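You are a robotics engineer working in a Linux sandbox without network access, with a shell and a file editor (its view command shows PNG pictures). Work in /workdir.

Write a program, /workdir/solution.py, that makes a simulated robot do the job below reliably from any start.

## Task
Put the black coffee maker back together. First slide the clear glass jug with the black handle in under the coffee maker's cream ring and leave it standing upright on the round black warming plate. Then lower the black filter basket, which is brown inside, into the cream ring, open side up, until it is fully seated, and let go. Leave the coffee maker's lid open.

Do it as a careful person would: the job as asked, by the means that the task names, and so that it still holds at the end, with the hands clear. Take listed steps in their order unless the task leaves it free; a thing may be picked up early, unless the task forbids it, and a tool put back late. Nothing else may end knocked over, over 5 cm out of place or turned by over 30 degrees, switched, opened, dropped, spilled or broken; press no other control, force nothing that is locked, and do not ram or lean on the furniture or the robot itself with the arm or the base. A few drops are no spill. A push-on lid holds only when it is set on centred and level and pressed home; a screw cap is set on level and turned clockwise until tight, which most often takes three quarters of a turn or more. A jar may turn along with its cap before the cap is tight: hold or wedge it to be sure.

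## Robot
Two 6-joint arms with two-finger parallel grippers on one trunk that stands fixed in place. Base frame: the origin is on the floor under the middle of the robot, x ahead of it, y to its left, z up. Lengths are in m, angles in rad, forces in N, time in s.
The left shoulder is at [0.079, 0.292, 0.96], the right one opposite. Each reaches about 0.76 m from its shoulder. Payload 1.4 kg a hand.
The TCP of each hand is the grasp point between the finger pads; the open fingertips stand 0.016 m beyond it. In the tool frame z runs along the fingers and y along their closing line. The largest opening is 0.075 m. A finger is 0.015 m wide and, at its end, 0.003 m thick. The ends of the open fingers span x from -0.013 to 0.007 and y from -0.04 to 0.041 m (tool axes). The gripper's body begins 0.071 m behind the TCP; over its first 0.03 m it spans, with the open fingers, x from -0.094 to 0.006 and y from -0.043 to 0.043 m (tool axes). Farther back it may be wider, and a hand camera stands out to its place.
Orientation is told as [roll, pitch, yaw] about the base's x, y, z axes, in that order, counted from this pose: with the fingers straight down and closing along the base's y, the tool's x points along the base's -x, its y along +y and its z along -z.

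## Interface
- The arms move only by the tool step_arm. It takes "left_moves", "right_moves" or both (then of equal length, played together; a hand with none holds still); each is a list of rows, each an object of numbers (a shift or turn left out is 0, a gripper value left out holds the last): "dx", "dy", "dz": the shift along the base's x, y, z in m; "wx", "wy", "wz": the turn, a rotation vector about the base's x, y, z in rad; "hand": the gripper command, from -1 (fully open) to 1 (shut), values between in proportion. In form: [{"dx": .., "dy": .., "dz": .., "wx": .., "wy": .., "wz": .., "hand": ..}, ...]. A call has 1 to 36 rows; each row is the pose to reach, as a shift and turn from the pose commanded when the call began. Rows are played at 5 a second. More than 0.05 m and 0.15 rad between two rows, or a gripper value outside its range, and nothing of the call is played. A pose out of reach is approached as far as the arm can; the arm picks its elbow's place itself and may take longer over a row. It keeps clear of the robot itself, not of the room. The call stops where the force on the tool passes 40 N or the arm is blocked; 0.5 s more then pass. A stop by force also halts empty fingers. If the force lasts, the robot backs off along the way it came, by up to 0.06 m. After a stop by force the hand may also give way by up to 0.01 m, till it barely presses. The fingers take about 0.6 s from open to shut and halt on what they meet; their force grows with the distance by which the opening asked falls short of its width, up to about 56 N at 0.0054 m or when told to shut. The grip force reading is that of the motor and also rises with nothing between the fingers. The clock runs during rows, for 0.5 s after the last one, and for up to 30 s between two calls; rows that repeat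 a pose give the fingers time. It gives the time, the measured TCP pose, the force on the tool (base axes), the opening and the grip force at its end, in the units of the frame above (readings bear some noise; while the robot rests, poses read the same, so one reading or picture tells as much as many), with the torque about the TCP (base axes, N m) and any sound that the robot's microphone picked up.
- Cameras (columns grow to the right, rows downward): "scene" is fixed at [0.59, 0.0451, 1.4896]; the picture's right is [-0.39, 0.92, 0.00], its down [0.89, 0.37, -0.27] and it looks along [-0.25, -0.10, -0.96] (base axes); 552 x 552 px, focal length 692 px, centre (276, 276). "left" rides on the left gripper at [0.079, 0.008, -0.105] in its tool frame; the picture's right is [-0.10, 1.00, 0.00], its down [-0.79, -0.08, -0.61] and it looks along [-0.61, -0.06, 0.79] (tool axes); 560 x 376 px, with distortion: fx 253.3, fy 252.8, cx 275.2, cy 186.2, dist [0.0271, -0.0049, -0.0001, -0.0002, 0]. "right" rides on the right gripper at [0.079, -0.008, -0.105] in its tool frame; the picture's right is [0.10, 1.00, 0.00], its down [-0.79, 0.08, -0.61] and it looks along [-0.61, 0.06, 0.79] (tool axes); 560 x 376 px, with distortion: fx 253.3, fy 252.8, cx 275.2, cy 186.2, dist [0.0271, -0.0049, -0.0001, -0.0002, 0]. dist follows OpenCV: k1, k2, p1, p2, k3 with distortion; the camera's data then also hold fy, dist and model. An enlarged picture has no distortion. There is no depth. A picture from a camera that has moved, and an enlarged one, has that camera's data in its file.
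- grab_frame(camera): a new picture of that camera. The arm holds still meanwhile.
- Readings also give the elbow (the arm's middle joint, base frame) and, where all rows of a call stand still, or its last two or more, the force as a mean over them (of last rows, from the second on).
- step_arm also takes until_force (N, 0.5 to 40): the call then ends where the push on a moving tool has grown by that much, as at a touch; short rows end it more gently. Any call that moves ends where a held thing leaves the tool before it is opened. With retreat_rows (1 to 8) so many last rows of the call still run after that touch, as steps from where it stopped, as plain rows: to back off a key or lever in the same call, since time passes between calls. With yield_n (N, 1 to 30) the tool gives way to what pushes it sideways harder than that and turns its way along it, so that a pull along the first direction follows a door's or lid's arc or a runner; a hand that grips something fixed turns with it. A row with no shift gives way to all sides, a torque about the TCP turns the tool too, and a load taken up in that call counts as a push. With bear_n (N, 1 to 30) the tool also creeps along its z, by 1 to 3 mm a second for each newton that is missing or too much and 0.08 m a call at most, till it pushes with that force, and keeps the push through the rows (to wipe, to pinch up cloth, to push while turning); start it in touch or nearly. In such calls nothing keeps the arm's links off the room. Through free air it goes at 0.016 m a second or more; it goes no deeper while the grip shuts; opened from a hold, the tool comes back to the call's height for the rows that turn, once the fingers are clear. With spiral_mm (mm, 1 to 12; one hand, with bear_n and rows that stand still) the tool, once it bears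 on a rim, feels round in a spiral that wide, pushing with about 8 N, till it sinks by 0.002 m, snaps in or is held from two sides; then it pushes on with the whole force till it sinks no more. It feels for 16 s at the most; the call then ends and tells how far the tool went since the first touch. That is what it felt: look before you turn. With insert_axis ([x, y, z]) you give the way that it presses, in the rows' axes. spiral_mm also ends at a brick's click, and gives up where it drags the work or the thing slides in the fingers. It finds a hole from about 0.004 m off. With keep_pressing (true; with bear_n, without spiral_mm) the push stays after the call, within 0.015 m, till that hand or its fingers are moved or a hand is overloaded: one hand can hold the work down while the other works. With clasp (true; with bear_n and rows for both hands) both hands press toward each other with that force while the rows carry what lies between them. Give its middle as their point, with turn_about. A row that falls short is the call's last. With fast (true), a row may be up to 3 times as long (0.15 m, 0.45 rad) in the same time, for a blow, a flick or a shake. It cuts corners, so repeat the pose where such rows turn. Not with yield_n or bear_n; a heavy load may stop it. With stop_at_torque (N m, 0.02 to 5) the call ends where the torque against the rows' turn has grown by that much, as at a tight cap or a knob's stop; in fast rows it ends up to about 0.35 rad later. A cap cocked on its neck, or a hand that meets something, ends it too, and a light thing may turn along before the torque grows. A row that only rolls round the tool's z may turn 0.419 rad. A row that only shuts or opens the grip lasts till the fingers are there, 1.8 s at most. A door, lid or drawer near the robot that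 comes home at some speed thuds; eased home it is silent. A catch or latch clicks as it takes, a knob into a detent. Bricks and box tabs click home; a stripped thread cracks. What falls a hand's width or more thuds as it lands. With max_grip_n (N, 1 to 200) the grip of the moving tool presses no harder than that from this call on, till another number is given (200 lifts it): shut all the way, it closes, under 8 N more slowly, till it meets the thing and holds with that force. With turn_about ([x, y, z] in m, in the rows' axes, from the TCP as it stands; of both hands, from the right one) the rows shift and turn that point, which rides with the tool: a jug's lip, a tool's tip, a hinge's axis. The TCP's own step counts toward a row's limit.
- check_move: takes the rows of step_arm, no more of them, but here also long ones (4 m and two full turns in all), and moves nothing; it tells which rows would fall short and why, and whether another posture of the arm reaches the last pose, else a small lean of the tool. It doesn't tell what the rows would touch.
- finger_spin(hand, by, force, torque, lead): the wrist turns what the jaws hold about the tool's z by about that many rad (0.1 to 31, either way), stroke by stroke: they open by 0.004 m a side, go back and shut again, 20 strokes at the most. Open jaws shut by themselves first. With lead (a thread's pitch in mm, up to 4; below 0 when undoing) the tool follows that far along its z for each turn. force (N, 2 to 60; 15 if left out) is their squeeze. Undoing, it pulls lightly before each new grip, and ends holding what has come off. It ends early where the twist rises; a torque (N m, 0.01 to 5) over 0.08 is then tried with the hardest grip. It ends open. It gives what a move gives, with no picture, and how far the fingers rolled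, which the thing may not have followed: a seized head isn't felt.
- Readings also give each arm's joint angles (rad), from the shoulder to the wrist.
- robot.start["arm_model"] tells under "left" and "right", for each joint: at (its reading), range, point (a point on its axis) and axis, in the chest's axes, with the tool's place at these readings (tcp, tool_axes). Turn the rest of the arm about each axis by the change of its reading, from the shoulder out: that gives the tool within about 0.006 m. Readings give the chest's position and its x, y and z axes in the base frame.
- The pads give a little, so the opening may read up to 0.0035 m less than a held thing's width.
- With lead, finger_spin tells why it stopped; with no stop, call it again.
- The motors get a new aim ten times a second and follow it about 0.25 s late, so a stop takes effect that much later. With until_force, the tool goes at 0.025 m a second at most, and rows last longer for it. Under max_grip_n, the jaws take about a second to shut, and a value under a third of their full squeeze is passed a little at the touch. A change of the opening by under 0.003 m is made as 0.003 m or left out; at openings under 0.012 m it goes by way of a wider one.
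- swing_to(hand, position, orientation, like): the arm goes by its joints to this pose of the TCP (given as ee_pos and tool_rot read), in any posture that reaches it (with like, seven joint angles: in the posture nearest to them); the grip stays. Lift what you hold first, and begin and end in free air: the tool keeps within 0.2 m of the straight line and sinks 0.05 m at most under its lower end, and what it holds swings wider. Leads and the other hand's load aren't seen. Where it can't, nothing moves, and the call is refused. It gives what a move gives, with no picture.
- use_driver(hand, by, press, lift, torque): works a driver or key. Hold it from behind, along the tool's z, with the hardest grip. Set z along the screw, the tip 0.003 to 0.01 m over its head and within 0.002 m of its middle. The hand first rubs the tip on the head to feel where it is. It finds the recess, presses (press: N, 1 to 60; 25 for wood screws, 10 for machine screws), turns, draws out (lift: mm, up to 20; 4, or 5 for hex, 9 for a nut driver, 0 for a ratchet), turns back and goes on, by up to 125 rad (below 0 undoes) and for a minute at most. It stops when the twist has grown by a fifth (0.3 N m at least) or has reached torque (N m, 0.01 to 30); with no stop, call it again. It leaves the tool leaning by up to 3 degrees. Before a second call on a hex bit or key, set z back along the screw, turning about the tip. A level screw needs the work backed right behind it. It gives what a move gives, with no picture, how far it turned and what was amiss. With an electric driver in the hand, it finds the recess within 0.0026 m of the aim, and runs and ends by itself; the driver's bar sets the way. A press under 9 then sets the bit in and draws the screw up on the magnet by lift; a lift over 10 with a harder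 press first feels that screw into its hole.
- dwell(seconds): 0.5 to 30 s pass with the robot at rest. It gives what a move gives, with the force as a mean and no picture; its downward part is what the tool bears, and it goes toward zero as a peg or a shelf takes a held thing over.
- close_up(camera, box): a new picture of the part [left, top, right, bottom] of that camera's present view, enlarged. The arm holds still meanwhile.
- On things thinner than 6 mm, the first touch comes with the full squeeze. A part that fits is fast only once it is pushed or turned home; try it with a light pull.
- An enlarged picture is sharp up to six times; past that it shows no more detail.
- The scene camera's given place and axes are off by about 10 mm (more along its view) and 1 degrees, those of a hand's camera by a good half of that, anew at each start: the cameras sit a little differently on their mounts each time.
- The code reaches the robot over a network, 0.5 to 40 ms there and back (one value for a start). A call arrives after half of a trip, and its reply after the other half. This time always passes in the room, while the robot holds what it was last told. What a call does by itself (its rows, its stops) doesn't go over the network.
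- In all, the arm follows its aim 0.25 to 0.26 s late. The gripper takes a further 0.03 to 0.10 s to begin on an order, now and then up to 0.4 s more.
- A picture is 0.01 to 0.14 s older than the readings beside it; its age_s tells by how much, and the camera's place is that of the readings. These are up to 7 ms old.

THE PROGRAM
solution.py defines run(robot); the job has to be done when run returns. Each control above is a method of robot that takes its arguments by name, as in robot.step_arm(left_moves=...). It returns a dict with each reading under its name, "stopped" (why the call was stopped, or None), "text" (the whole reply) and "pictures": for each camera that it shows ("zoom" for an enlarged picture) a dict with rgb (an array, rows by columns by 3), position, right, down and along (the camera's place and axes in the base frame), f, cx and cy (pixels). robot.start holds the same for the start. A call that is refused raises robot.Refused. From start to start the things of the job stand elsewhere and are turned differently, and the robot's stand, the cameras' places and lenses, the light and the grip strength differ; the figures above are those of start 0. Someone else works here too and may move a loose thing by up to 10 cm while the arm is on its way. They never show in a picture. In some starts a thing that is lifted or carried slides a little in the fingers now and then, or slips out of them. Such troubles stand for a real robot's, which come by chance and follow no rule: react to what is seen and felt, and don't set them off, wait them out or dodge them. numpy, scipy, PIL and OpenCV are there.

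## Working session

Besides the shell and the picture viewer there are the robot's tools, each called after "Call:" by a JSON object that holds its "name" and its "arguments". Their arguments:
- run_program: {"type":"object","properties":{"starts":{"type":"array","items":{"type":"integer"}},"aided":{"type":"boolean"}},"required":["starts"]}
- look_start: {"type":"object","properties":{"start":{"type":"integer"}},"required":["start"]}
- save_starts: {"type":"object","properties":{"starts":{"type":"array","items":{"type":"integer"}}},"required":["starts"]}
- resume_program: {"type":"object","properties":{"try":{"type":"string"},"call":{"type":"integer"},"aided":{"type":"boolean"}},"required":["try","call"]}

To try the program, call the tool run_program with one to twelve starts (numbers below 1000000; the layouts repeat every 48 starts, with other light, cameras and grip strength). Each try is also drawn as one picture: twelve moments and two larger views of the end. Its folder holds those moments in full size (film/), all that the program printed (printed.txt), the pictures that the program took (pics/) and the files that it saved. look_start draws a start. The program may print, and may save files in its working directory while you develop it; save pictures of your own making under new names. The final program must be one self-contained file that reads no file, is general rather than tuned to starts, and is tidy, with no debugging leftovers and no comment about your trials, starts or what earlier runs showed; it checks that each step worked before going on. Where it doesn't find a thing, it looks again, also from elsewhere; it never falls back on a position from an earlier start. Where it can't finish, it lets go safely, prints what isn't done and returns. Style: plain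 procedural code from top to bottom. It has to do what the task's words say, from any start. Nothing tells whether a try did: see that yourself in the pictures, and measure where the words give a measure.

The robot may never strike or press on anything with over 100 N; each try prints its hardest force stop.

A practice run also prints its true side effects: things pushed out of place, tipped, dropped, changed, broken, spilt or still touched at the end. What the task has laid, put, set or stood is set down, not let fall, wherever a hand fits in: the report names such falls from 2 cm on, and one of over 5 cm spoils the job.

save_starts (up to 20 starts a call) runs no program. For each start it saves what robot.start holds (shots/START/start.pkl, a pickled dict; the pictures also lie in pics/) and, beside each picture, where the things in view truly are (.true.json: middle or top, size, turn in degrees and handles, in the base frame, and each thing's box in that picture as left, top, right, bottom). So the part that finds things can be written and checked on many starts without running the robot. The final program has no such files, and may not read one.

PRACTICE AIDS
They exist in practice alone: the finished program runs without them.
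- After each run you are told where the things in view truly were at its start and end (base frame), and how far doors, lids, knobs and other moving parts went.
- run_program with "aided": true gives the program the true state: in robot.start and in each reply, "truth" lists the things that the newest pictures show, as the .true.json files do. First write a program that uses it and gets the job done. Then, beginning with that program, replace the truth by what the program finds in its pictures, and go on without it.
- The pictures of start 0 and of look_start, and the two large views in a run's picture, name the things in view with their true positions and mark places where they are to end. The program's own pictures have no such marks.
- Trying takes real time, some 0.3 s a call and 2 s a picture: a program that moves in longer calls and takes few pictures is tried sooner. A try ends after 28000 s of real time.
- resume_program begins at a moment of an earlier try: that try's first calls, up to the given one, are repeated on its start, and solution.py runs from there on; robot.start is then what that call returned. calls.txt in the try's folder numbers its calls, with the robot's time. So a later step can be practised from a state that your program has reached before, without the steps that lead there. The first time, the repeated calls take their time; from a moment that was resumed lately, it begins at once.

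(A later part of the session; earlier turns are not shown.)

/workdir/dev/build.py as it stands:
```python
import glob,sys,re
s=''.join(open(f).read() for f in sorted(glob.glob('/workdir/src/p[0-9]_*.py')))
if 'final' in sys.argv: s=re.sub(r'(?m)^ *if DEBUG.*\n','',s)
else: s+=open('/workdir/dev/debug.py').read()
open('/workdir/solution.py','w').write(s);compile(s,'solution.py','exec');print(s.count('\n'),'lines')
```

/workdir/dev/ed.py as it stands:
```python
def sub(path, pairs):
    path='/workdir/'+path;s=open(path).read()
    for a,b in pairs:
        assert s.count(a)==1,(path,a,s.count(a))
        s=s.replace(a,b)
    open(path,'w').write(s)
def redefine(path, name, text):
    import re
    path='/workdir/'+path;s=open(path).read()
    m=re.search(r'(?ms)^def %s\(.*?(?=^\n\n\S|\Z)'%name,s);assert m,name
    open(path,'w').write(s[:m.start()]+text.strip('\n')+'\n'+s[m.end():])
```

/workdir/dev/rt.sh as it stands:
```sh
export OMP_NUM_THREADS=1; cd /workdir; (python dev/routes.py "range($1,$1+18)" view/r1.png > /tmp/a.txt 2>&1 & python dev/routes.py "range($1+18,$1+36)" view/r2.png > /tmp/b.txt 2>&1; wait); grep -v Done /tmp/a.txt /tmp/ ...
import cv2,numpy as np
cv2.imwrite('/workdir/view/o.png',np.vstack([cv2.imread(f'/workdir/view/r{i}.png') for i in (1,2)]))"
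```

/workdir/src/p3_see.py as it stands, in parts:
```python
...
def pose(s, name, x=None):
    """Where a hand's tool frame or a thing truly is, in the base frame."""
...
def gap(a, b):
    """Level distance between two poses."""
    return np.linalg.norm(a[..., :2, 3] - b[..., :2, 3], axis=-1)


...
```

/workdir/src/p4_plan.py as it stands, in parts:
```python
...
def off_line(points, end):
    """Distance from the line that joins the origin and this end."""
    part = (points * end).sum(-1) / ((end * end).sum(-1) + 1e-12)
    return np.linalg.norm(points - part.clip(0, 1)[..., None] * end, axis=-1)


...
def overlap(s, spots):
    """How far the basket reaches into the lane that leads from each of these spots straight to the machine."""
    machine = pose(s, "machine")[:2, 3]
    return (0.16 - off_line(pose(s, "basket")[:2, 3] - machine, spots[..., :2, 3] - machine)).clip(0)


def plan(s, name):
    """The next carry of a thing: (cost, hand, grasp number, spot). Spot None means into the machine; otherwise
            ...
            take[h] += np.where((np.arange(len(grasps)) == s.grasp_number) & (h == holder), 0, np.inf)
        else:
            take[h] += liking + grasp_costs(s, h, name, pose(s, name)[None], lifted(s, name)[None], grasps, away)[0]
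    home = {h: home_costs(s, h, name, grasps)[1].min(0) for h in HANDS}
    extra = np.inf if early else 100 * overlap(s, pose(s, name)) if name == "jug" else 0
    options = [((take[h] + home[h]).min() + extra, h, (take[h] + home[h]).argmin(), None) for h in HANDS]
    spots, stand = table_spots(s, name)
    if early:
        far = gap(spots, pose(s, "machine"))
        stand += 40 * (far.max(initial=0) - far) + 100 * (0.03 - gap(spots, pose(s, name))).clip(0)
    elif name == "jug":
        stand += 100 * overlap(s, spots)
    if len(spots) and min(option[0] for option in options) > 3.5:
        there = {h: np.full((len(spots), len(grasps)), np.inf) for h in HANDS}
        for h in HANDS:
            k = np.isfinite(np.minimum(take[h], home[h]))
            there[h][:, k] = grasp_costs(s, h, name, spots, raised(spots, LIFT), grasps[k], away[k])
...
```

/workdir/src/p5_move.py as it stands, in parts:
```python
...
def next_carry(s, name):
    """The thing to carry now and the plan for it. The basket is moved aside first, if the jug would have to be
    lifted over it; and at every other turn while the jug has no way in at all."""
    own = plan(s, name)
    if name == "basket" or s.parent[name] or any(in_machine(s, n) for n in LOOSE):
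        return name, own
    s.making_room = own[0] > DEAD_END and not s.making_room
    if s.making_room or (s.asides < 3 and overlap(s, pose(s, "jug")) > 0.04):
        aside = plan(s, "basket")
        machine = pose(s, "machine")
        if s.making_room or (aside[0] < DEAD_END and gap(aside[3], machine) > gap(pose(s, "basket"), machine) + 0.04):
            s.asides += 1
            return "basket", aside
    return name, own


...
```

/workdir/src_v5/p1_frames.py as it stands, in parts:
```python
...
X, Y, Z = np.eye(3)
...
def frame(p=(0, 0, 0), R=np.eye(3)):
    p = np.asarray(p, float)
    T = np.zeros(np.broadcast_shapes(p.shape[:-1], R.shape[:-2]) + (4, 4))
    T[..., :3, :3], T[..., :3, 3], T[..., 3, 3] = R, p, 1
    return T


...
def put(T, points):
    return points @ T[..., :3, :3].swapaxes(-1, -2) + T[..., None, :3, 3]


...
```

View /workdir/view/o.png

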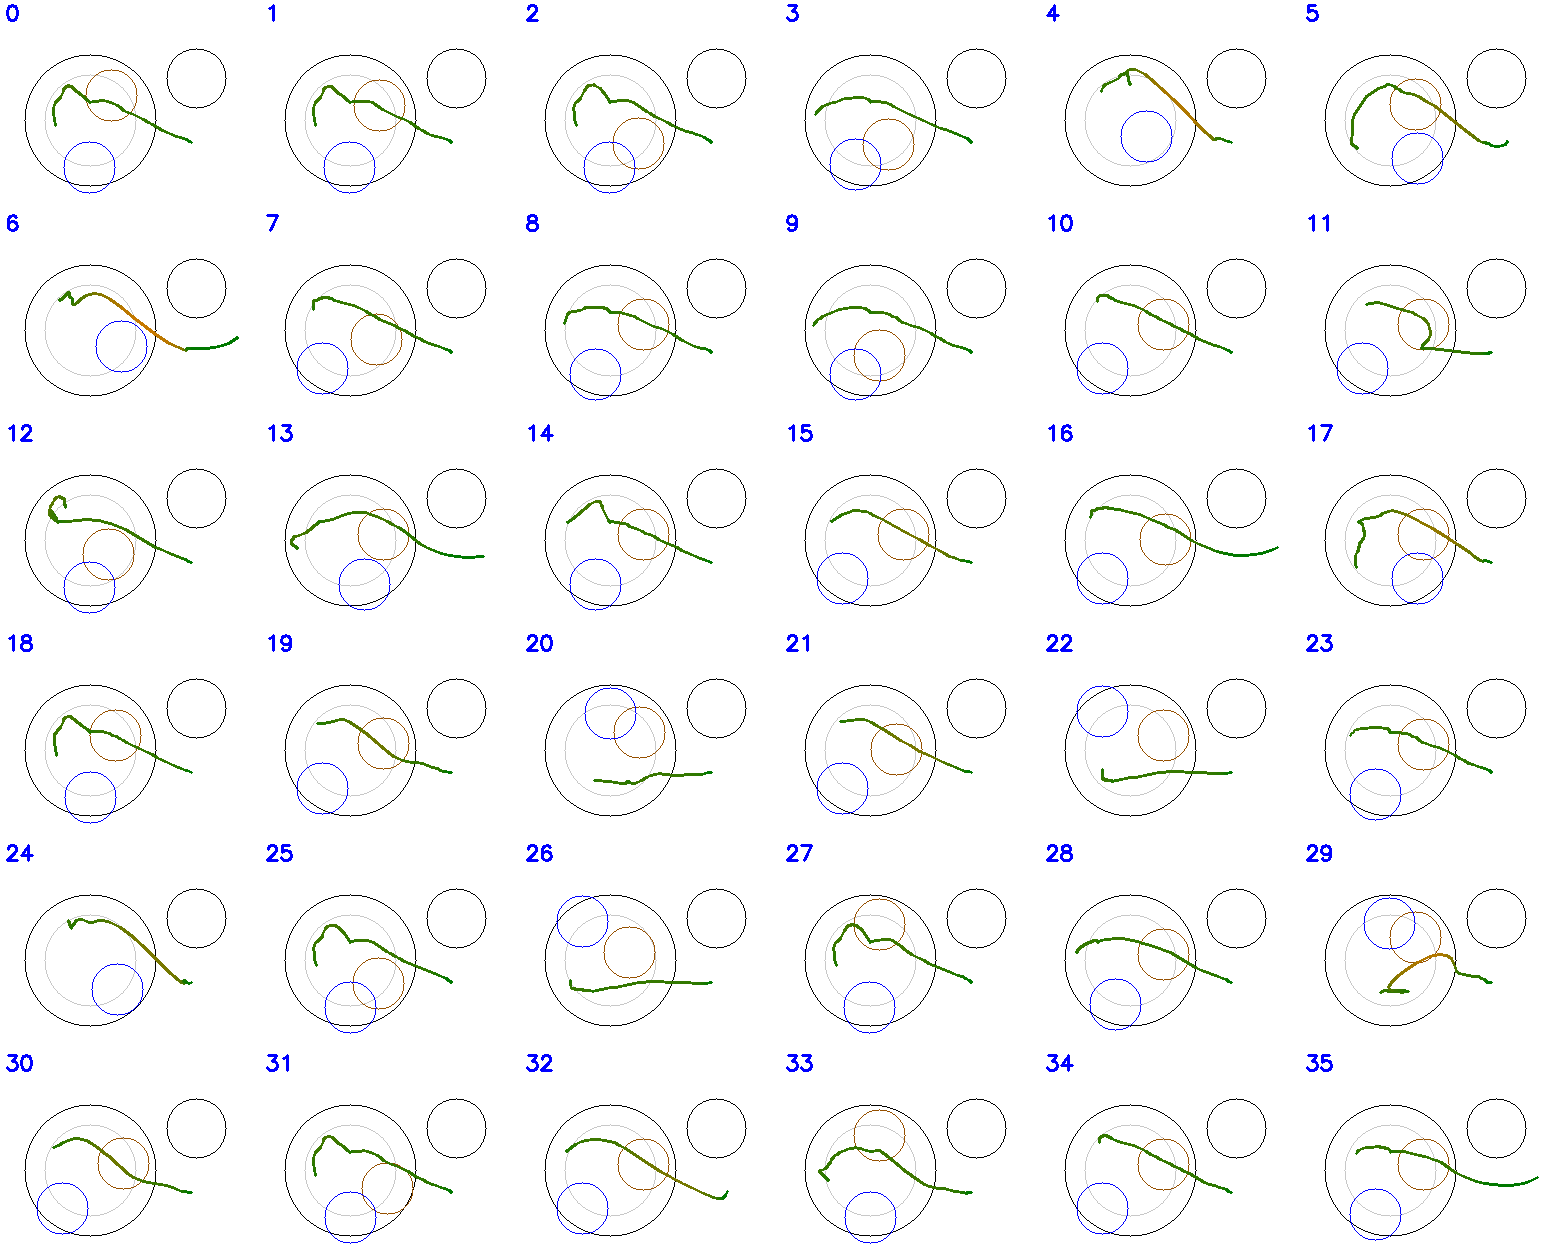

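```bash
cd /workdir; cat > /tmp/e.py <<'E'
exec(open('/workdir/dev/ed.py').read())
redefine('src/p4_plan.py','overlap','''
def front(s):
    """The place in front of the machine."""
    return pose(s, "machine") @ frame(0.15 * X)


def overlap(s, spots):
    """How far the basket reaches into the lane that leads from each of these spots straight to the machine."""
    end = front(s)[:2, 3]
    return (0.16 - off_line(pose(s, "basket")[:2, 3] - end, spots[..., :2, 3] - end)).clip(0)
''')
sub('src/p4_plan.py',[('far = gap(spots, pose(s, "machine"))','far = gap(spots, front(s))')])
sub('src/p5_move.py',[('''        machine = pose(s, "machine")
''',''),('gap(aside[3], machine) > gap(pose(s, "basket"), machine) + 0.04','gap(aside[3], front(s)) > gap(pose(s, "basket"), front(s)) + 0.04')])
E
python /tmp/e.py; time bash dev/rt.sh 0 >/dev/null; cat /tmp/a.txt /tmp/b.txt | tr -d "'" | grep -v NOROUTE | paste - - | cut -c1-330; grep -h NOROUTE /tmp/a.txt /tmp/b.txt
```

```text
[b 7.1 r az-60 p62 -> [9 0] 165] [j 3.9 r az0 p64 -> [-8 -4] 120] [j 0.7 l az0 p30 ] [b 1.0 l az-90 p48 ] Done.	0 [0/12cm h3 r12, 18/38cm h10 r26]
[b 7.1 r az-60 p62 -> [9 0] 165] [j 3.9 r az0 p64 -> [-8 -4] 120] [j 0.7 l az0 p30 ] [b 0.9 l az-90 p48 ] Done.	1 [0/12cm h3 r12, 17/36cm h10 r26]
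[b 7.0 l az-120 p62 -> [-12   0] -165] [j 3.8 r az0 p52 -> [ 8 -5] 135] [j 0.6 l az0 p25 ] [b 0.4 l az60 p62 ] Done.	2 [0/13cm h3 r11, 16/33cm h4 r26]
[b 3.8 l az-120 p62 -> [-11  -4] -165] [j 4.5 r az150 p60 -> [5 0] 135] [j 0.4 l az0 p25 ] [b 0.4 l az-90 p62 ] Done.	3 [3/15cm h3 r14, 16/28cm h3 r26]
[b 4.8 l az90 p62 -> [-10  -7] 90] [j 4.7 r az60 p60 -> [ 8 -5] 120] [j 0.7 l az0 p30 ] [b 0.4 l az60 p62 ] Done.	4 [0/4cm h3 r11, 16/33cm h3 r26]
[b 7.7 r az90 p76 -> [9 0] 135] [j 4.7 r az60 p60 -> [-8 -4] 90] [j 0.7 l az0 p30 ] [b 0.9 l az-60 p48 ] Done.	5 [3/9cm h4 r14, 18/36cm h11 r26]
[b 5.1 r az-60 p62 -> [ -7 -10] 165] [j 3.9 r az0 p64 -> [2 4] 150] [j 0.9 l az0 p25 ] [b 0.8 r az120 p48 ] Done.	6 [0/19cm h4 r11, 33/41cm h5 r39]
[b 4.3 r az-60 p62 -> [-10  -7] -135] [j 4.7 r az60 p60 -> [ 8 -5] 120] [j 0.7 l az0 p30 ] [b 0.5 l az-120 p62 ] Done.	7 [0/7cm h3 r12, 16/33cm h3 r26]
[b 4.4 l az-90 p62 -> [-11  -4] 165] [j 4.7 r az150 p60 -> [4 0] 135] [j 0.7 l az0 p30 ] [b 0.4 l az60 p62 ] Done.	8 [0/14cm h3 r11, 15/28cm h3 r26]
[b 3.9 l az90 p62 -> [-11  -4] 120] [j 4.8 r az120 p72 -> [4 0] 135] [j 0.7 l az0 p30 ] [b 0.4 l az60 p62 ] Done.	9 [3/16cm h3 r14, 16/28cm h3 r26]
[b 5.0 r az-90 p62 -> [-10  -7] -165] [j 4.7 r az60 p60 -> [ 8 -5] 120] [j 0.7 l az0 p30 ] [b 0.4 l az-90 p62 ] Done.	10 [0/5cm h3 r11, 16/33cm h3 r26]
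[b 5.4 r az-90 p62 -> [-10  -7] 165] [j 5.4 r az-150 p60 -> [-4  8] -165] [j 0.9 l az0 p25 ] [b 0.8 l az-90 p48 ] Done.	11 [0/24cm h5 r10, 14/18cm h3 r26]
[b 4.5 r az60 p62 -> [ -7 -10] 105] [j 4.7 r az60 p60 -> [2 4] 150] [j 0.7 l az0 p30 ] [b 0.8 l az60 p48 ] Done.	12 [0/14cm h3 r11, 15/23cm h3 r26]
[b 6.8 r az-90 p62 -> [9 0] -165] [j 4.2 l az0 p40 -> [-8  4] 90] [j 0.7 l az0 p30 ] [b 1.0 l az-120 p48 ] Done.	13 [4/21cm h4 r13, 16/27cm h5 r26]
[b 5.0 r az-60 p62 -> [-10  -7] 150] [j 3.6 r az0 p64 -> [2 4] 165] [j 0.4 l az0 p20 ] [b 0.8 l az60 p48 ] Done.	14 [0/22cm h4 r11, 15/23cm h3 r26]
[b 4.6 r az-60 p62 -> [-10  -7] 150] [j 3.5 r az0 p30 ] [b 0.4 l az60 p62 ] Done.	15 [17/39cm h7 r26]
[b 4.6 r az-90 p62 -> [-10  -7] 150] [j 4.9 r az60 p60 -> [ 8 -5] 120] [j 0.8 l az0 p25 ] 	[b 0.8 l az-90 p48 ] Done.
16 [0/7cm h3 r12, 28/44cm h3 r37]	[b 9.5 r az-90 p62 -> [2 4] -165] [j 15.2 r az60 p72 -> [-5 -8] 150] [j 10.1 l az0 p20 ] [b 0.8 l az-90 p48 ] Done.
17 [7/11cm h5 r15, 15/40cm h12 r26]	[b 7.6 r az-60 p62 -> [-12   0] -165] [j 3.6 r az0 p64 -> [5 0] 120] [j 0.6 l az0 p25 ] [b 0.4 l az-90 p62 ] Done.
18 [0/18cm h4 r10, 15/28cm h3 r26]	[b 5.0 l az-90 p62 -> [-10  -7] -165] [j 2.2 r az0 p30 ] [b 0.5 l az-120 p62 ] Done.
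19 [15/37cm h7 r26]	[b 9.2 l az-60 p48 -> [9 0] 135] [j 1.1 r az0 p30 ] [b 1.9 l az-60 p48 ] Done.
20 [17/30cm h3 r26]	[b 4.9 l az60 p62 -> [-10  -7] 90] [j 1.0 r az0 p30 ] [b 0.4 l az90 p62 ] Done.
21 [17/36cm h7 r26]	[b 5.4 r az60 p62 -> [10 -7] -120] [j 3.4 l az0 p52 -> [-8 -4] 90] [j 0.5 l az0 p20 ] [b 1.0 r az-60 p48 ] Done.
22 [0/5cm h3 r10, 16/30cm h3 r26]	[b 5.2 l az-90 p62 -> [-11  -4] -150] [j 4.7 r az150 p60 -> [4 0] 135] [j 0.7 l az0 p30 ] [b 0.5 l az-120 p62 ] Done.
23 [0/11cm h3 r11, 16/28cm h3 r26]	[j 8.2 r az90 p60 -> [9 0] 120] [j 4.0 l az0 p25 ] [b 0.7 l az60 p76 ] Done.
24 [0/6cm h3 r11, 18/32cm h10 r26]	[b 7.0 l az-120 p62 -> [-12   0] -165] [j 3.8 r az0 p52 -> [ 8 -5] 135] [j 0.6 l az0 p25 ] [b 0.4 l az60 p62 ] Done.
25 [0/13cm h3 r11, 16/33cm h4 r26]	[b 4.9 r az-60 p62 -> [10 -7] 105] [j 3.5 l az0 p64 -> [-8 -4] 90] [j 0.5 l az0 p20 ] [b 0.8 r az120 p48 ] Done.
26 [0/7cm h3 r12, 16/30cm h3 r26]	[j 3.9 r az0 p64 -> [-8 -4] 120] [j 0.8 l az0 p30 ] [b 0.8 l az-60 p48 ] Done.
27 [0/10cm h3 r10, 15/34cm h10 r26]	[b 5.2 r az-60 p62 -> [-11  -4] 90] [j 4.8 r az120 p72 -> [4 0] 120] [j 0.7 l az0 p30 ] [b 0.4 l az60 p62 ] Done.
28 [2/15cm h3 r13, 16/28cm h3 r26]	[j 6.8 l az0 p64 -> [-9  0] 90] [j 3.7 l az0 p20 ] [b 0.4 l az60 p62 ] Done.
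29 [0/7cm h3 r9, 23/31cm h3 r30]	[b 4.3 r az-60 p62 -> [-10  -7] 120] [j 3.2 r az0 p30 ] [b 0.4 l az60 p62 ] Done.
30 [15/39cm h6 r26]	[b 7.2 l az-120 p62 -> [-12   0] -165] [j 3.8 r az0 p64 -> [4 0] 120] [j 0.9 l az0 p30 ] [b 0.4 l az60 p62 ] Done.
31 [0/18cm h4 r10, 16/28cm h3 r26]	[b 4.5 r az-90 p62 -> [-10  -7] 180] [j 3.6 r az0 p64 -> [ 8 -5] 120] [j 0.5 l az0 p25 ] [b 0.4 l az-90 p62 ] Done.
32 [5/13cm h4 r12, 15/33cm h3 r26]	[b 4.5 r az-60 p62 -> [11 -4] 120] [j 4.4 r az120 p60 -> [-4  0] 90] [j 0.5 l az0 p20 ] [b 0.8 r az120 p48 ] Done.
33 [0/16cm h3 r11, 15/25cm h3 r26]	[b 5.0 r az-90 p62 -> [-10  -7] -165] [j 4.7 r az60 p60 -> [ 8 -5] 120] [j 0.7 l az0 p30 ] [b 0.4 l az-90 p62 ] Done.
34 [0/4cm h3 r11, 16/33cm h3 r26]	[b 5.3 r az-90 p62 -> [-11  -4] 180] [j 4.8 r az150 p60 -> [4 0] 135] [j 0.9 l az0 p25 ] 
[b 0.5 l az-120 p62 ] Done.	35 [0/10cm h3 r9, 27/39cm h3 r37]
   NOROUTE left load True from [ 0.48 -0.13  0.59] [52 41 20 34 99] to [0.35 0.17 0.55] [38 28 22 99 86] min [33 12  0 31 86] [24 20 20  6 28]
   NOROUTE left load True from [ 0.43 -0.1   0.58] [68 41 19 26 99] to [0.35 0.17 0.55] [38 29 22 99 86] min [36 15  6 26 86] [23 22 23  0 28]
real	7m1.181s
user	13m10.605s
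sys	0m6.242s
```

```bash
cd /workdir; cat > /tmp/e.py <<'E'
exec(open('/workdir/dev/ed.py').read())
import re
p='/workdir/src/p4_plan.py';t=open(p).read()
t=re.sub(r'(?ms)^def front\(.*?(?=^def overlap)','',t)
t=t.replace('end = front(s)[:2, 3]','end = put(pose(s, "machine"), 0.07 * X[None])[0, :2]').replace('gap(spots, front(s))','gap(spots, pose(s, "machine"))')
open(p,'w').write(t)
sub('src/p5_move.py',[('gap(aside[3], front(s)) > gap(pose(s, "basket"), front(s)) + 0.04','gap(aside[3], machine) > gap(pose(s, "basket"), machine) + 0.03'),
('''        aside = plan(s, "basket")
''','''        aside, machine = plan(s, "basket"), pose(s, "machine")
'''),('overlap(s, pose(s, "jug")) > 0.04','overlap(s, pose(s, "jug")) > 0.025')])
E
python /tmp/e.py; time bash dev/rt.sh 0 >/dev/null; cat /tmp/a.txt /tmp/b.txt | tr -d "'" | grep -v NOROUTE | tr '\n' ' ' | sed -E 's/(r[0-9]+\]) /\1\n/g' | cut -c1-330; grep -h NOROUTE /tmp/a.txt /tmp/b.txt
```

```text
[b 5.3 l az-60 p62 -> [-12   0] -165] [j 3.7 r az0 p64 -> [4 0] 120] [j 0.7 l az0 p30 ] [b 0.4 l az60 p62 ] Done. 0 [0/18cm h4 r10, 15/28cm h3 r26]
[b 5.2 l az-60 p62 -> [-12   0] -165] [j 3.7 r az0 p64 -> [4 0] 120] [j 0.7 l az0 p30 ] [b 0.4 l az60 p62 ] Done. 1 [0/18cm h4 r10, 16/28cm h3 r26]
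[b 4.9 l az-120 p62 -> [-12   0] -165] [j 3.7 r az0 p64 -> [5 0] 135] [j 0.6 l az0 p25 ] [b 0.4 l az60 p62 ] Done. 2 [0/19cm h4 r10, 16/28cm h4 r26]
[b 3.8 l az-120 p62 -> [-11  -4] -165] [j 4.5 r az150 p60 -> [5 0] 135] [j 0.4 l az0 p25 ] [b 0.4 l az-90 p62 ] Done. 3 [3/15cm h3 r14, 16/28cm h3 r26]
[b 4.3 l az90 p62 -> [-10  -7] 90] [j 4.7 r az60 p60 -> [ 8 -5] 120] [j 0.7 l az0 p30 ] [b 0.4 l az60 p62 ] Done. 4 [0/4cm h3 r11, 16/33cm h3 r26]
[b 7.5 l az-90 p62 -> [-10   7] -135] [j 5.4 r az60 p60 -> [9 0] 120] [j 1.0 l az0 p20 ] [b 0.4 l az60 p62 ] Done. 5 [0/21cm h3 r11, 22/34cm h7 r30]
[b 4.8 r az-60 p62 -> [-10  -7] 120] [j 3.8 r az0 p64 -> [ 8 -5] 120] [j 0.8 l az0 p25 ] [b 0.8 l az60 p48 ] Done. 6 [0/9cm h4 r12, 29/45cm h6 r37]
[b 4.3 r az-60 p62 -> [-10  -7] -135] [j 4.7 r az60 p60 -> [ 8 -5] 120] [j 0.7 l az0 p30 ] [b 0.5 l az-120 p62 ] Done. 7 [0/7cm h3 r12, 16/33cm h3 r26]
[b 4.4 l az-90 p62 -> [-11  -4] 165] [j 4.7 r az150 p60 -> [4 0] 135] [j 0.7 l az0 p30 ] [b 0.4 l az60 p62 ] Done. 8 [0/14cm h3 r11, 15/28cm h3 r26]
[b 3.7 l az90 p62 -> [-11  -4] 120] [j 4.8 r az120 p72 -> [4 0] 135] [j 0.7 l az0 p30 ] [b 0.4 l az60 p62 ] Done. 9 [3/16cm h3 r14, 16/28cm h3 r26]
[b 4.5 r az-90 p62 -> [-10  -7] -165] [j 4.7 r az60 p60 -> [ 8 -5] 120] [j 0.7 l az0 p30 ] [b 0.4 l az-90 p62 ] Done. 10 [0/5cm h3 r11, 16/33cm h3 r26]
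[b 4.9 r az-90 p62 -> [-10  -7] 165] [j 5.4 r az-150 p60 -> [-4  8] -165] [j 0.9 l az0 p25 ] [b 0.8 l az-90 p48 ] Done. 11 [0/24cm h5 r10, 14/18cm h3 r26]
[b 4.3 l az90 p62 -> [-10  -7] 60] [j 4.6 r az60 p60 -> [ 8 -5] 120] [j 0.8 l az0 p30 ] [b 0.5 l az120 p62 ] Done. 12 [0/3cm h3 r11, 16/33cm h3 r26]
[b 4.8 l az-90 p62 -> [-11   4] -135] [j 4.2 r az0 p64 -> [ 8 -5] 120] [j 0.9 l az0 p25 ] [b 0.4 l az60 p62 ] Done. 13 [5/16cm h4 r15, 25/41cm h4 r34]
[b 4.8 r az-60 p62 -> [-11  -4] 105] [j 3.5 r az0 p64 -> [5 0] 135] [j 0.4 l az0 p20 ] [b 0.4 l az60 p62 ] Done. 14 [0/15cm h4 r11, 16/27cm h3 r26]
[b 4.6 r az-60 p62 -> [-10  -7] 150] [j 2.9 r az0 p30 ] [b 0.4 l az60 p62 ] Done. 15 [17/39cm h7 r26]
[b 4.6 r az-90 p62 -> [-10  -7] 150] [j 4.9 r az60 p60 -> [ 8 -5] 120] [j 0.8 l az0 p25 ]  [b 0.8 l az-90 p48 ] Done. 16 [0/7cm h3 r12, 28/44cm h3 r37]
[b 7.3 r az-90 p62 -> [-10   7] 150] [j 7.0 r az60 p60 -> [ 5 -8] 165] [j 2.9 l az0 p25 ] [b 0.4 l az60 p62 ] Done. 17 [0/12cm h3 r11, 18/38cm h9 r26]
[b 5.5 r az-60 p62 -> [-12   0] -165] [j 3.4 r az0 p64 -> [5 0] 120] [j 0.5 l az0 p25 ] [b 0.4 l az-90 p62 ] Done. 18 [0/18cm h4 r10, 15/28cm h3 r26]
[b 4.5 l az-90 p62 -> [-10  -7] -165] [j 1.6 r az0 p30 ] [b 0.5 l az-120 p62 ] Done. 19 [15/37cm h7 r26]
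[b 10.1 l az-60 p48 -> [9 0] 135] [j 2.7 r az0 p30 ] [b 1.9 l az-60 p48 ] Done. 20 [17/30cm h3 r26]
[b 4.4 l az60 p62 -> [-10  -7] 90] [j 1.0 r az0 p30 ] [b 0.4 l az90 p62 ] Done. 21 [17/36cm h7 r26]
[b 5.4 r az60 p62 -> [10 -7] -120] [j 3.4 l az0 p52 -> [-8 -4] 90] [j 0.5 l az0 p20 ] [b 1.0 r az-60 p48 ] Done. 22 [0/5cm h3 r10, 16/30cm h3 r26]
[b 4.8 l az-90 p62 -> [-11  -4] -150] [j 4.7 r az150 p60 -> [4 0] 135] [j 0.7 l az0 p30 ] [b 0.5 l az-120 p62 ] Done. 23 [0/11cm h3 r11, 16/28cm h3 r26]
[j 6.2 r az90 p60 -> [9 0] 120] [j 1.9 l az0 p25 ] [b 0.7 l az60 p76 ] Done. 24 [0/6cm h3 r11, 18/32cm h10 r26]
[b 4.9 l az-120 p62 -> [-12   0] -165] [j 3.7 r az0 p64 -> [5 0] 135] [j 0.6 l az0 p25 ] [b 0.4 l az60 p62 ] Done. 25 [0/18cm h4 r10, 15/28cm h4 r26]
[b 4.9 r az-60 p62 -> [10 -7] 105] [j 3.5 l az0 p64 -> [-8 -4] 90] [j 0.5 l az0 p20 ] [b 0.8 r az120 p48 ] Done. 26 [0/7cm h3 r12, 16/30cm h3 r26]
[b 5.8 l az-60 p48 -> [-12   0] 120] [j 3.7 r az0 p64 -> [5 0] 135] [j 0.6 l az0 p25 ] [b 0.4 l az60 p62 ] Done. 27 [0/19cm h4 r10, 15/28cm h4 r26]
[b 4.8 r az-60 p62 -> [-11  -4] 90] [j 4.8 r az120 p72 -> [4 0] 120] [j 0.7 l az0 p30 ] [b 0.4 l az60 p62 ] Done. 28 [2/15cm h3 r13, 16/28cm h3 r26]
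[b 9.2 r az-60 p48 -> [9 0] 135] [j 3.6 l az0 p64 -> [-9  0] 75] [j 0.7 l az0 p30 ] [b 0.9 l az-60 p48 ] Done. 29 [0/8cm h3 r9, 17/30cm h4 r26]
[b 4.3 r az-60 p62 -> [-10  -7] 120] [j 2.5 r az0 p30 ] [b 0.4 l az60 p62 ] Done. 30 [15/39cm h6 r26]
[b 5.0 l az-120 p62 -> [-12   0] -165] [j 3.7 r az0 p64 -> [4 0] 120] [j 0.7 l az0 p30 ] [b 0.4 l az60 p62 ] Done. 31 [0/18cm h4 r10, 16/28cm h3 r26]
[b 4.5 r az-90 p62 -> [-10  -7] 180] [j 3.4 r az0 p30 ] [b 0.4 l az-90 p62 ] Done. 32 [22/46cm h7 r30]
[b 5.0 r az-60 p62 -> [-12   0] 150] [j 4.5 r az90 p60 -> [4 0] 120] [j 0.5 l az0 p20 ] [b 0.4 l az-90 p62 ] Done. 33 [2/18cm h3 r13, 16/28cm h4 r26]
[b 4.5 r az-90 p62 -> [-10  -7] -165] [j 4.7 r az60 p60 -> [ 8 -5] 120] [j 0.7 l az0 p30 ] [b 0.4 l az-90 p62 ] Done. 34 [0/4cm h3 r11, 16/33cm h3 r26]
[b 4.8 r az-90 p62 -> [-11  -4] 180] [j 4.8 r az150 p60 -> [4 0] 135] [j 0.9 l az0 p25 ]  [b 0.5 l az-120 p62 ] Done. 35 [0/10cm h3 r9, 27/39cm h3 r37]
   NOROUTE left load True from [ 0.48 -0.13  0.59] [52 41 20 34 99] to [0.35 0.17 0.55] [38 28 22 99 86] min [33 12  0 31 86] [24 20 20  6 28]
   NOROUTE left load True from [ 0.43 -0.1   0.58] [68 41 19 26 99] to [0.35 0.17 0.55] [38 29 22 99 86] min [36 15  6 26 86] [23 22 23  0 28]
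real	7m18.973s
user	13m50.561s
sys	0m6.274s
```

```bash
cd /workdir; python dev/build.py
```

```text
1547 lines
```

Call:
{"name": "run_program", "arguments": {"starts": [52,58,71,22,31,57,21,28,19,5], "aided": true}}

```text
start 52: the program ran to its end; ended at 146 s after 56 calls; force stops 0; side effects: none; picture: runs/026_start52/film.png
truly, at the start (base frame, m): coffee jug middle [0.54, -0.155, 0.547], turned 41.0 degrees; warming plate top [0.556, 0.168, 0.449], turned -115.0 degrees; filter basket middle [0.421, -0.046, 0.526], turned 47.0 degrees; basket holder top [0.556, 0.168, 0.603], turned -115.0 degrees; coffee maker switch middle [0.478, 0.204, 0.639], turned to 0.0 degrees (shut 0.0, open 50.0); coffee maker lid middle [0.713, 0.094, 0.819], turned to 100.0 degrees (shut 0.0, open 100.0); radiator valve middle [0.584, -0.357, 0.668], turned to 0.0 degrees (shut 0.0, open 250.0); coffee maker middle [0.592, 0.151, 0.561], turned -115.0 degrees
truly, at the end (base frame, m): coffee jug middle [0.54, -0.155, 0.547], turned 41.0 degrees; warming plate top [0.556, 0.168, 0.449], turned -115.0 degrees; filter basket middle [0.386, -0.117, 0.52], turned 23.0 degrees; coffee maker switch middle [0.478, 0.204, 0.639], turned to 0.0 degrees (shut 0.0, open 50.0); high side table middle [0.453, -0.099, 0.239], turned -135.0 degrees; coffee maker middle [0.592, 0.151, 0.561], turned -115.0 degrees; coffee maker lid middle [0.713, 0.094, 0.819], turned to 100.0 degrees (shut 0.0, open 100.0); low side table middle [0.594, 0.17, 0.209], turned -135.0 degrees
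truly, parts that move: coffee maker switch turns from 0 (shut) to 50 (open) degrees: 0 at the start, 0 to 0 on the way, 0 at the end; coffee maker lid turns from 0 (shut) to 100 (open) degrees: 100 at the start, 100 to 100 on the way, 100 at the end; radiator valve turns from 0 (shut) to 250 (open) degrees: 0 at the start, 0 to 0 on the way, 0 at the end
Setback: the basket is not seen where it was
Not seen: basket
Not done, as not in the coffee maker: jug, basket
real 391 cpu 57

start 58: the program ran to its end; ended at 258 s after 155 calls; force stops 0; side effects: none; picture: runs/026_start58/film.png
truly, at the start (base frame, m): coffee jug middle [0.543, -0.167, 0.547], turned 30.0 degrees; warming plate top [0.556, 0.168, 0.449], turned -115.0 degrees; filter basket middle [0.455, -0.025, 0.526], turned -135.0 degrees; basket holder top [0.556, 0.168, 0.603], turned -115.0 degrees; floor cloth middle [0.305, -0.672, 0.695], its own corners [[0.4, -0.492, 0.656], [0.125, -0.768, 0.658], [0.222, -0.865, 0.706], [0.497, -0.588, 0.706]], 84% lying open; jar candle middle [0.332, -0.771, 0.857], turned -135.0 degrees; coffee maker switch middle [0.478, 0.204, 0.639], turned to 0.0 degrees (shut 0.0, open 50.0); radiator valve middle [0.584, -0.357, 0.668], turned to 0.0 degrees (shut 0.0, open 250.0); coffee maker lid middle [0.713, 0.094, 0.819], turned to 100.0 degrees (shut 0.0, open 100.0)
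truly, at the end (base frame, m): coffee jug middle [0.54, 0.149, 0.517], turned -135.0 degrees; filter basket middle [0.546, 0.174, 0.65], turned 152.0 degrees; coffee maker switch middle [0.478, 0.204, 0.639], turned to 0.0 degrees (shut 0.0, open 50.0); radiator valve middle [0.584, -0.357, 0.668], turned to 0.0 degrees (shut 0.0, open 250.0); high side table middle [0.453, -0.099, 0.239], turned -135.0 degrees; coffee maker lid middle [0.713, 0.094, 0.819], turned to 100.0 degrees (shut 0.0, open 100.0); coffee maker middle [0.592, 0.151, 0.561], turned -115.0 degrees; low side table middle [0.594, 0.17, 0.209], turned -135.0 degrees
truly, parts that move: coffee maker switch turns from 0 (shut) to 50 (open) degrees: 0 at the start, 0 to 0 on the way, 0 at the end; radiator valve turns from 0 (shut) to 250 (open) degrees: 0 at the start, 0 to 0 on the way, 0 at the end; coffee maker lid turns from 0 (shut) to 100 (open) degrees: 100 at the start, 100 to 100 on the way, 100 at the end
Done.
real 701 cpu 58

start 71: the program ran to its end; ended at 308 s after 178 calls; force stops 0; side effects: none; picture: runs/026_start71/film.png
truly, at the start (base frame, m): coffee jug middle [0.504, -0.181, 0.547], turned 47.0 degrees; warming plate top [0.556, 0.168, 0.449], turned -115.0 degrees; filter basket middle [0.455, -0.025, 0.526], turned -135.0 degrees; basket holder top [0.556, 0.168, 0.603], turned -115.0 degrees; coffee maker switch middle [0.478, 0.204, 0.639], turned to 0.0 degrees (shut 0.0, open 50.0); coffee maker lid middle [0.713, 0.094, 0.819], turned to 100.0 degrees (shut 0.0, open 100.0); radiator valve middle [0.584, -0.357, 0.668], turned to 0.0 degrees (shut 0.0, open 250.0)
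truly, at the end (base frame, m): coffee jug middle [0.537, 0.154, 0.517], turned -145.0 degrees; filter basket middle [0.544, 0.174, 0.65], turned 155.0 degrees; basket holder top [0.556, 0.168, 0.603], turned -115.0 degrees; coffee maker switch middle [0.478, 0.204, 0.639], turned to 0.0 degrees (shut 0.0, open 50.0); radiator valve middle [0.584, -0.357, 0.668], turned to 0.0 degrees (shut 0.0, open 250.0); high side table middle [0.453, -0.099, 0.239], turned -135.0 degrees; coffee maker lid middle [0.713, 0.094, 0.819], turned to 100.0 degrees (shut 0.0, open 100.0); coffee maker middle [0.592, 0.151, 0.561], turned -115.0 degrees; low side table middle [0.594, 0.17, 0.209], turned -135.0 degrees
truly, parts that move: coffee maker switch turns from 0 (shut) to 50 (open) degrees: 0 at the start, 0 to 0 on the way, 0 at the end; coffee maker lid turns from 0 (shut) to 100 (open) degrees: 100 at the start, 100 to 100 on the way, 100 at the end; radiator valve turns from 0 (shut) to 250 (open) degrees: 0 at the start, 0 to 0 on the way, 0 at the end
Setback: the jug is not seen where it was
Setback: the jug is not where it was
Done.
real 868 cpu 76

start 22: the program ran to its end; ended at 572 s after 335 calls; force stops 0; side effects: none; picture: runs/026_start22/film.png
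truly, at the start (base frame, m): coffee jug middle [0.353, -0.186, 0.547], turned 132.0 degrees; warming plate top [0.521, 0.132, 0.449], turned -115.0 degrees; filter basket middle [0.465, -0.062, 0.526], turned -46.0 degrees; basket holder top [0.521, 0.132, 0.603], turned -115.0 degrees; coffee maker switch middle [0.443, 0.168, 0.639], turned to 0.0 degrees (shut 0.0, open 50.0); coffee maker lid middle [0.678, 0.059, 0.819], turned to 100.0 degrees (shut 0.0, open 100.0); radiator valve middle [0.548, -0.393, 0.668], turned to 0.0 degrees (shut 0.0, open 250.0); coffee maker middle [0.557, 0.115, 0.561], turned -115.0 degrees; high side table middle [0.417, -0.134, 0.239], turned -135.0 degrees
truly, at the end (base frame, m): coffee jug middle [0.512, 0.155, 0.517], turned 116.0 degrees; filter basket middle [0.509, 0.116, 0.65], turned -120.0 degrees; basket holder top [0.521, 0.132, 0.603], turned -115.0 degrees; coffee maker switch middle [0.443, 0.168, 0.639], turned to 0.0 degrees (shut 0.0, open 50.0); radiator valve middle [0.548, -0.393, 0.668], turned to 0.0 degrees (shut 0.0, open 250.0); high side table middle [0.417, -0.134, 0.239], turned -135.0 degrees; coffee maker middle [0.557, 0.115, 0.561], turned -115.0 degrees; coffee maker lid middle [0.678, 0.059, 0.819], turned to 100.0 degrees (shut 0.0, open 100.0); low side table middle [0.559, 0.134, 0.209], turned -135.0 degrees
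truly, parts that move: coffee maker switch turns from 0 (shut) to 50 (open) degrees: 0 at the start, 0 to 0 on the way, 0 at the end; coffee maker lid turns from 0 (shut) to 100 (open) degrees: 100 at the start, 100 to 100 on the way, 100 at the end; radiator valve turns from 0 (shut) to 250 (open) degrees: 0 at the start, 0 to 0 on the way, 0 at the end
Setback: stopped in row 7 (left hand): the held thing left the tool; the commanded pose is now the measured one
Setback: the jug has slid in the fingers
Setback: the jug cannot be set down as it is held now
Setback: the jug has slid in the fingers
Setback: the left arm fell 0.077 m short
Setback: the left arm fell 0.070 m short
Done.
real 1729 cpu 145

start 31: the program ran to its end; ended at 317 s after 190 calls; force stops 0; side effects: none; picture: runs/026_start31/film.png
truly, at the start (base frame, m): coffee jug middle [0.421, -0.201, 0.547], turned -135.0 degrees; warming plate top [0.556, 0.168, 0.449], turned -115.0 degrees; filter basket middle [0.396, -0.017, 0.526], turned -133.0 degrees; basket holder top [0.556, 0.168, 0.603], turned -115.0 degrees; coffee maker switch middle [0.478, 0.204, 0.639], turned to 0.0 degrees (shut 0.0, open 50.0); radiator valve middle [0.584, -0.357, 0.668], turned to 0.0 degrees (shut 0.0, open 250.0); coffee maker lid middle [0.713, 0.094, 0.819], turned to 100.0 degrees (shut 0.0, open 100.0); high side table middle [0.453, -0.099, 0.239], turned -135.0 degrees
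truly, at the end (base frame, m): coffee jug middle [0.535, 0.156, 0.517], turned -155.0 degrees; filter basket middle [0.545, 0.174, 0.65], turned 153.0 degrees; coffee maker switch middle [0.478, 0.204, 0.639], turned to 0.0 degrees (shut 0.0, open 50.0); radiator valve middle [0.584, -0.357, 0.668], turned to 0.0 degrees (shut 0.0, open 250.0); high side table middle [0.453, -0.099, 0.239], turned -135.0 degrees; coffee maker lid middle [0.713, 0.094, 0.819], turned to 100.0 degrees (shut 0.0, open 100.0); coffee maker middle [0.592, 0.151, 0.561], turned -115.0 degrees; low side table middle [0.594, 0.17, 0.209], turned -135.0 degrees
truly, parts that move: coffee maker switch turns from 0 (shut) to 50 (open) degrees: 0 at the start, 0 to 0 on the way, 0 at the end; radiator valve turns from 0 (shut) to 250 (open) degrees: 0 at the start, 0 to 0 on the way, 0 at the end; coffee maker lid turns from 0 (shut) to 100 (open) degrees: 100 at the start, 100 to 100 on the way, 100 at the end
Setback: the jug is not where it was
Setback: stopped in row 5 (left hand): the held thing left the tool; the commanded pose is now the measured one
Done.
real 916 cpu 85

start 57: the program ran to its end; ended at 257 s after 152 calls; force stops 0; side effects: none; picture: runs/026_start57/film.png
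truly, at the start (base frame, m): coffee jug middle [0.476, -0.221, 0.547], turned 56.0 degrees; warming plate top [0.556, 0.168, 0.449], turned -115.0 degrees; filter basket middle [0.399, -0.062, 0.526], turned 52.0 degrees; basket holder top [0.556, 0.168, 0.603], turned -115.0 degrees; coffee maker switch middle [0.478, 0.204, 0.639], turned to 0.0 degrees (shut 0.0, open 50.0); radiator valve middle [0.584, -0.357, 0.668], turned to 0.0 degrees (shut 0.0, open 250.0); coffee maker lid middle [0.713, 0.094, 0.819], turned to 100.0 degrees (shut 0.0, open 100.0); high side table middle [0.453, -0.099, 0.239], turned -135.0 degrees
truly, at the end (base frame, m): coffee jug middle [0.541, 0.152, 0.517], turned -140.0 degrees; filter basket middle [0.545, 0.173, 0.65], turned 152.0 degrees; coffee maker switch middle [0.478, 0.204, 0.639], turned to 0.0 degrees (shut 0.0, open 50.0); radiator valve middle [0.584, -0.357, 0.668], turned to 0.0 degrees (shut 0.0, open 250.0); high side table middle [0.453, -0.099, 0.239], turned -135.0 degrees; coffee maker lid middle [0.713, 0.094, 0.819], turned to 100.0 degrees (shut 0.0, open 100.0); coffee maker middle [0.592, 0.151, 0.561], turned -115.0 degrees; low side table middle [0.594, 0.17, 0.209], turned -135.0 degrees
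truly, parts that move: coffee maker switch turns from 0 (shut) to 50 (open) degrees: 0 at the start, 0 to 0 on the way, 0 at the end; radiator valve turns from 0 (shut) to 250 (open) degrees: 0 at the start, 0 to 0 on the way, 0 at the end; coffee maker lid turns from 0 (shut) to 100 (open) degrees: 100 at the start, 100 to 100 on the way, 100 at the end
Done.
real 708 cpu 60

start 21: the program ran to its end; ended at 233 s after 142 calls; force stops 0; side effects: none; picture: runs/026_start21/film.png
truly, at the start (base frame, m): coffee jug middle [0.507, -0.188, 0.547], turned -134.0 degrees; warming plate top [0.556, 0.168, 0.449], turned -115.0 degrees; filter basket middle [0.443, -0.021, 0.526], turned 136.0 degrees; basket holder top [0.556, 0.168, 0.603], turned -115.0 degrees; coffee maker switch middle [0.478, 0.204, 0.639], turned to 0.0 degrees (shut 0.0, open 50.0); coffee maker lid middle [0.713, 0.094, 0.819], turned to 100.0 degrees (shut 0.0, open 100.0); radiator valve middle [0.584, -0.357, 0.668], turned to 0.0 degrees (shut 0.0, open 250.0)
truly, at the end (base frame, m): coffee jug middle [0.54, 0.151, 0.517], turned -135.0 degrees; filter basket middle [0.541, 0.17, 0.65], turned 165.0 degrees; basket holder top [0.556, 0.168, 0.603], turned -115.0 degrees; coffee maker switch middle [0.478, 0.204, 0.639], turned to 0.0 degrees (shut 0.0, open 50.0); high side table middle [0.453, -0.099, 0.239], turned -135.0 degrees; coffee maker lid middle [0.713, 0.094, 0.819], turned to 100.0 degrees (shut 0.0, open 100.0); coffee maker middle [0.592, 0.151, 0.561], turned -115.0 degrees; low side table middle [0.594, 0.17, 0.209], turned -135.0 degrees
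truly, parts that move: coffee maker switch turns from 0 (shut) to 50 (open) degrees: 0 at the start, 0 to 0 on the way, 0 at the end; coffee maker lid turns from 0 (shut) to 100 (open) degrees: 100 at the start, 100 to 100 on the way, 100 at the end; radiator valve turns from 0 (shut) to 250 (open) degrees: 0 at the start, 0 to 0 on the way, 0 at the end
Done.
real 553 cpu 58

start 28: the program ran to its end; ended at 432 s after 218 calls; force stops 0; side effects: none; picture: runs/026_start28/film.png
truly, at the start (base frame, m): coffee jug middle [0.485, -0.212, 0.547], turned 55.0 degrees; warming plate top [0.556, 0.168, 0.449], turned -115.0 degrees; filter basket middle [0.455, -0.025, 0.526], turned -135.0 degrees; basket holder top [0.556, 0.168, 0.603], turned -115.0 degrees; coffee maker switch middle [0.478, 0.204, 0.639], turned to 0.0 degrees (shut 0.0, open 50.0); coffee maker lid middle [0.713, 0.094, 0.819], turned to 100.0 degrees (shut 0.0, open 100.0); radiator valve middle [0.584, -0.357, 0.668], turned to 0.0 degrees (shut 0.0, open 250.0); coffee maker middle [0.592, 0.151, 0.561], turned -115.0 degrees
truly, at the end (base frame, m): coffee jug middle [0.544, 0.187, 0.517], turned 119.0 degrees; filter basket middle [0.388, -0.091, 0.518], turned 114.0 degrees; basket holder top [0.556, 0.168, 0.603], turned -115.0 degrees; coffee maker switch middle [0.478, 0.204, 0.639], turned to 0.0 degrees (shut 0.0, open 50.0); radiator valve middle [0.584, -0.357, 0.668], turned to 0.0 degrees (shut 0.0, open 250.0); high side table middle [0.453, -0.099, 0.239], turned -135.0 degrees; coffee maker middle [0.592, 0.151, 0.561], turned -115.0 degrees; coffee maker lid middle [0.713, 0.094, 0.819], turned to 100.0 degrees (shut 0.0, open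 100.0); low side table middle [0.594, 0.17, 0.209], turned -135.0 degrees
truly, parts that move: coffee maker switch turns from 0 (shut) to 50 (open) degrees: 0 at the start, 0 to 0 on the way, 0 at the end; coffee maker lid turns from 0 (shut) to 100 (open) degrees: 100 at the start, 100 to 100 on the way, 100 at the end; radiator valve turns from 0 (shut) to 250 (open) degrees: 0 at the start, 0 to 0 on the way, 0 at the end
Setback: the jug is not seen in the fingers
Setback: stopped in row 5 (left hand): the held thing left the tool; the commanded pose is now the measured one
Setback: the jug cannot be set down as it is held now
Setback: the basket is not seen where it was
Not seen: basket
Not done, as not in the coffee maker: basket
real 1244 cpu 119

start 19: the program ran to its end; ended at 450 s after 257 calls; force stops 0; side effects: none; picture: runs/026_start19/film.png
truly, at the start (base frame, m): coffee jug middle [0.539, -0.164, 0.547], turned -126.0 degrees; warming plate top [0.591, 0.203, 0.449], turned -115.0 degrees; filter basket middle [0.491, 0.01, 0.526], turned -135.0 degrees; basket holder top [0.591, 0.203, 0.603], turned -115.0 degrees; coffee maker switch middle [0.514, 0.239, 0.639], turned to 0.0 degrees (shut 0.0, open 50.0); radiator valve middle [0.619, -0.322, 0.668], turned to 0.0 degrees (shut 0.0, open 250.0); coffee maker lid middle [0.748, 0.13, 0.819], turned to 100.0 degrees (shut 0.0, open 100.0)
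truly, at the end (base frame, m): coffee jug middle [0.571, 0.197, 0.517], turned -160.0 degrees; filter basket middle [0.582, 0.211, 0.65], turned 150.0 degrees; coffee maker switch middle [0.514, 0.239, 0.639], turned to 0.0 degrees (shut 0.0, open 50.0); radiator valve middle [0.619, -0.322, 0.668], turned to 0.0 degrees (shut 0.0, open 250.0); high side table middle [0.488, -0.064, 0.239], turned -135.0 degrees; coffee maker lid middle [0.748, 0.13, 0.819], turned to 100.0 degrees (shut 0.0, open 100.0); coffee maker middle [0.628, 0.186, 0.561], turned -115.0 degrees; low side table middle [0.629, 0.205, 0.209], turned -135.0 degrees
truly, parts that move: coffee maker switch turns from 0 (shut) to 50 (open) degrees: 0 at the start, 0 to 0 on the way, 0 at the end; radiator valve turns from 0 (shut) to 250 (open) degrees: 0 at the start, 0 to 0 on the way, 0 at the end; coffee maker lid turns from 0 (shut) to 100 (open) degrees: 100 at the start, 100 to 100 on the way, 100 at the end
Setback: the basket is not where it was
Setback: no clear way for the jug
Setback: no clear way for the jug
Done.
real 1344 cpu 108

start 5: the program ran to its end; ended at 426 s after 247 calls; force stops 0; side effects: none; picture: runs/026_start5/film.png
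truly, at the start (base frame, m): coffee jug middle [0.397, -0.196, 0.547], turned -47.0 degrees; warming plate top [0.556, 0.168, 0.449], turned -115.0 degrees; filter basket middle [0.481, -0.024, 0.526], turned 133.0 degrees; basket holder top [0.556, 0.168, 0.603], turned -115.0 degrees; coffee maker switch middle [0.478, 0.204, 0.639], turned to 0.0 degrees (shut 0.0, open 50.0); radiator valve middle [0.584, -0.357, 0.668], turned to 0.0 degrees (shut 0.0, open 250.0); coffee maker lid middle [0.713, 0.094, 0.819], turned to 100.0 degrees (shut 0.0, open 100.0)
truly, at the end (base frame, m): coffee jug middle [0.543, 0.189, 0.517], turned 125.0 degrees; filter basket middle [0.548, 0.176, 0.65], turned 142.0 degrees; coffee maker switch middle [0.478, 0.204, 0.639], turned to 0.0 degrees (shut 0.0, open 50.0); radiator valve middle [0.584, -0.357, 0.668], turned to 0.0 degrees (shut 0.0, open 250.0); high side table middle [0.453, -0.099, 0.239], turned -135.0 degrees; coffee maker lid middle [0.713, 0.094, 0.819], turned to 100.0 degrees (shut 0.0, open 100.0); coffee maker middle [0.592, 0.151, 0.561], turned -115.0 degrees; low side table middle [0.594, 0.17, 0.209], turned -135.0 degrees
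truly, parts that move: coffee maker switch turns from 0 (shut) to 50 (open) degrees: 0 at the start, 0 to 0 on the way, 0 at the end; radiator valve turns from 0 (shut) to 250 (open) degrees: 0 at the start, 0 to 0 on the way, 0 at the end; coffee maker lid turns from 0 (shut) to 100 (open) degrees: 100 at the start, 100 to 100 on the way, 100 at the end
Setback: no clear way for the jug
Setback: stopped in row 8 (left hand): the held thing left the tool; the commanded pose is now the measured one
Setback: the jug has slid in the fingers
Setback: the jug has slid in the fingers
Done.
real 1271 cpu 109
```

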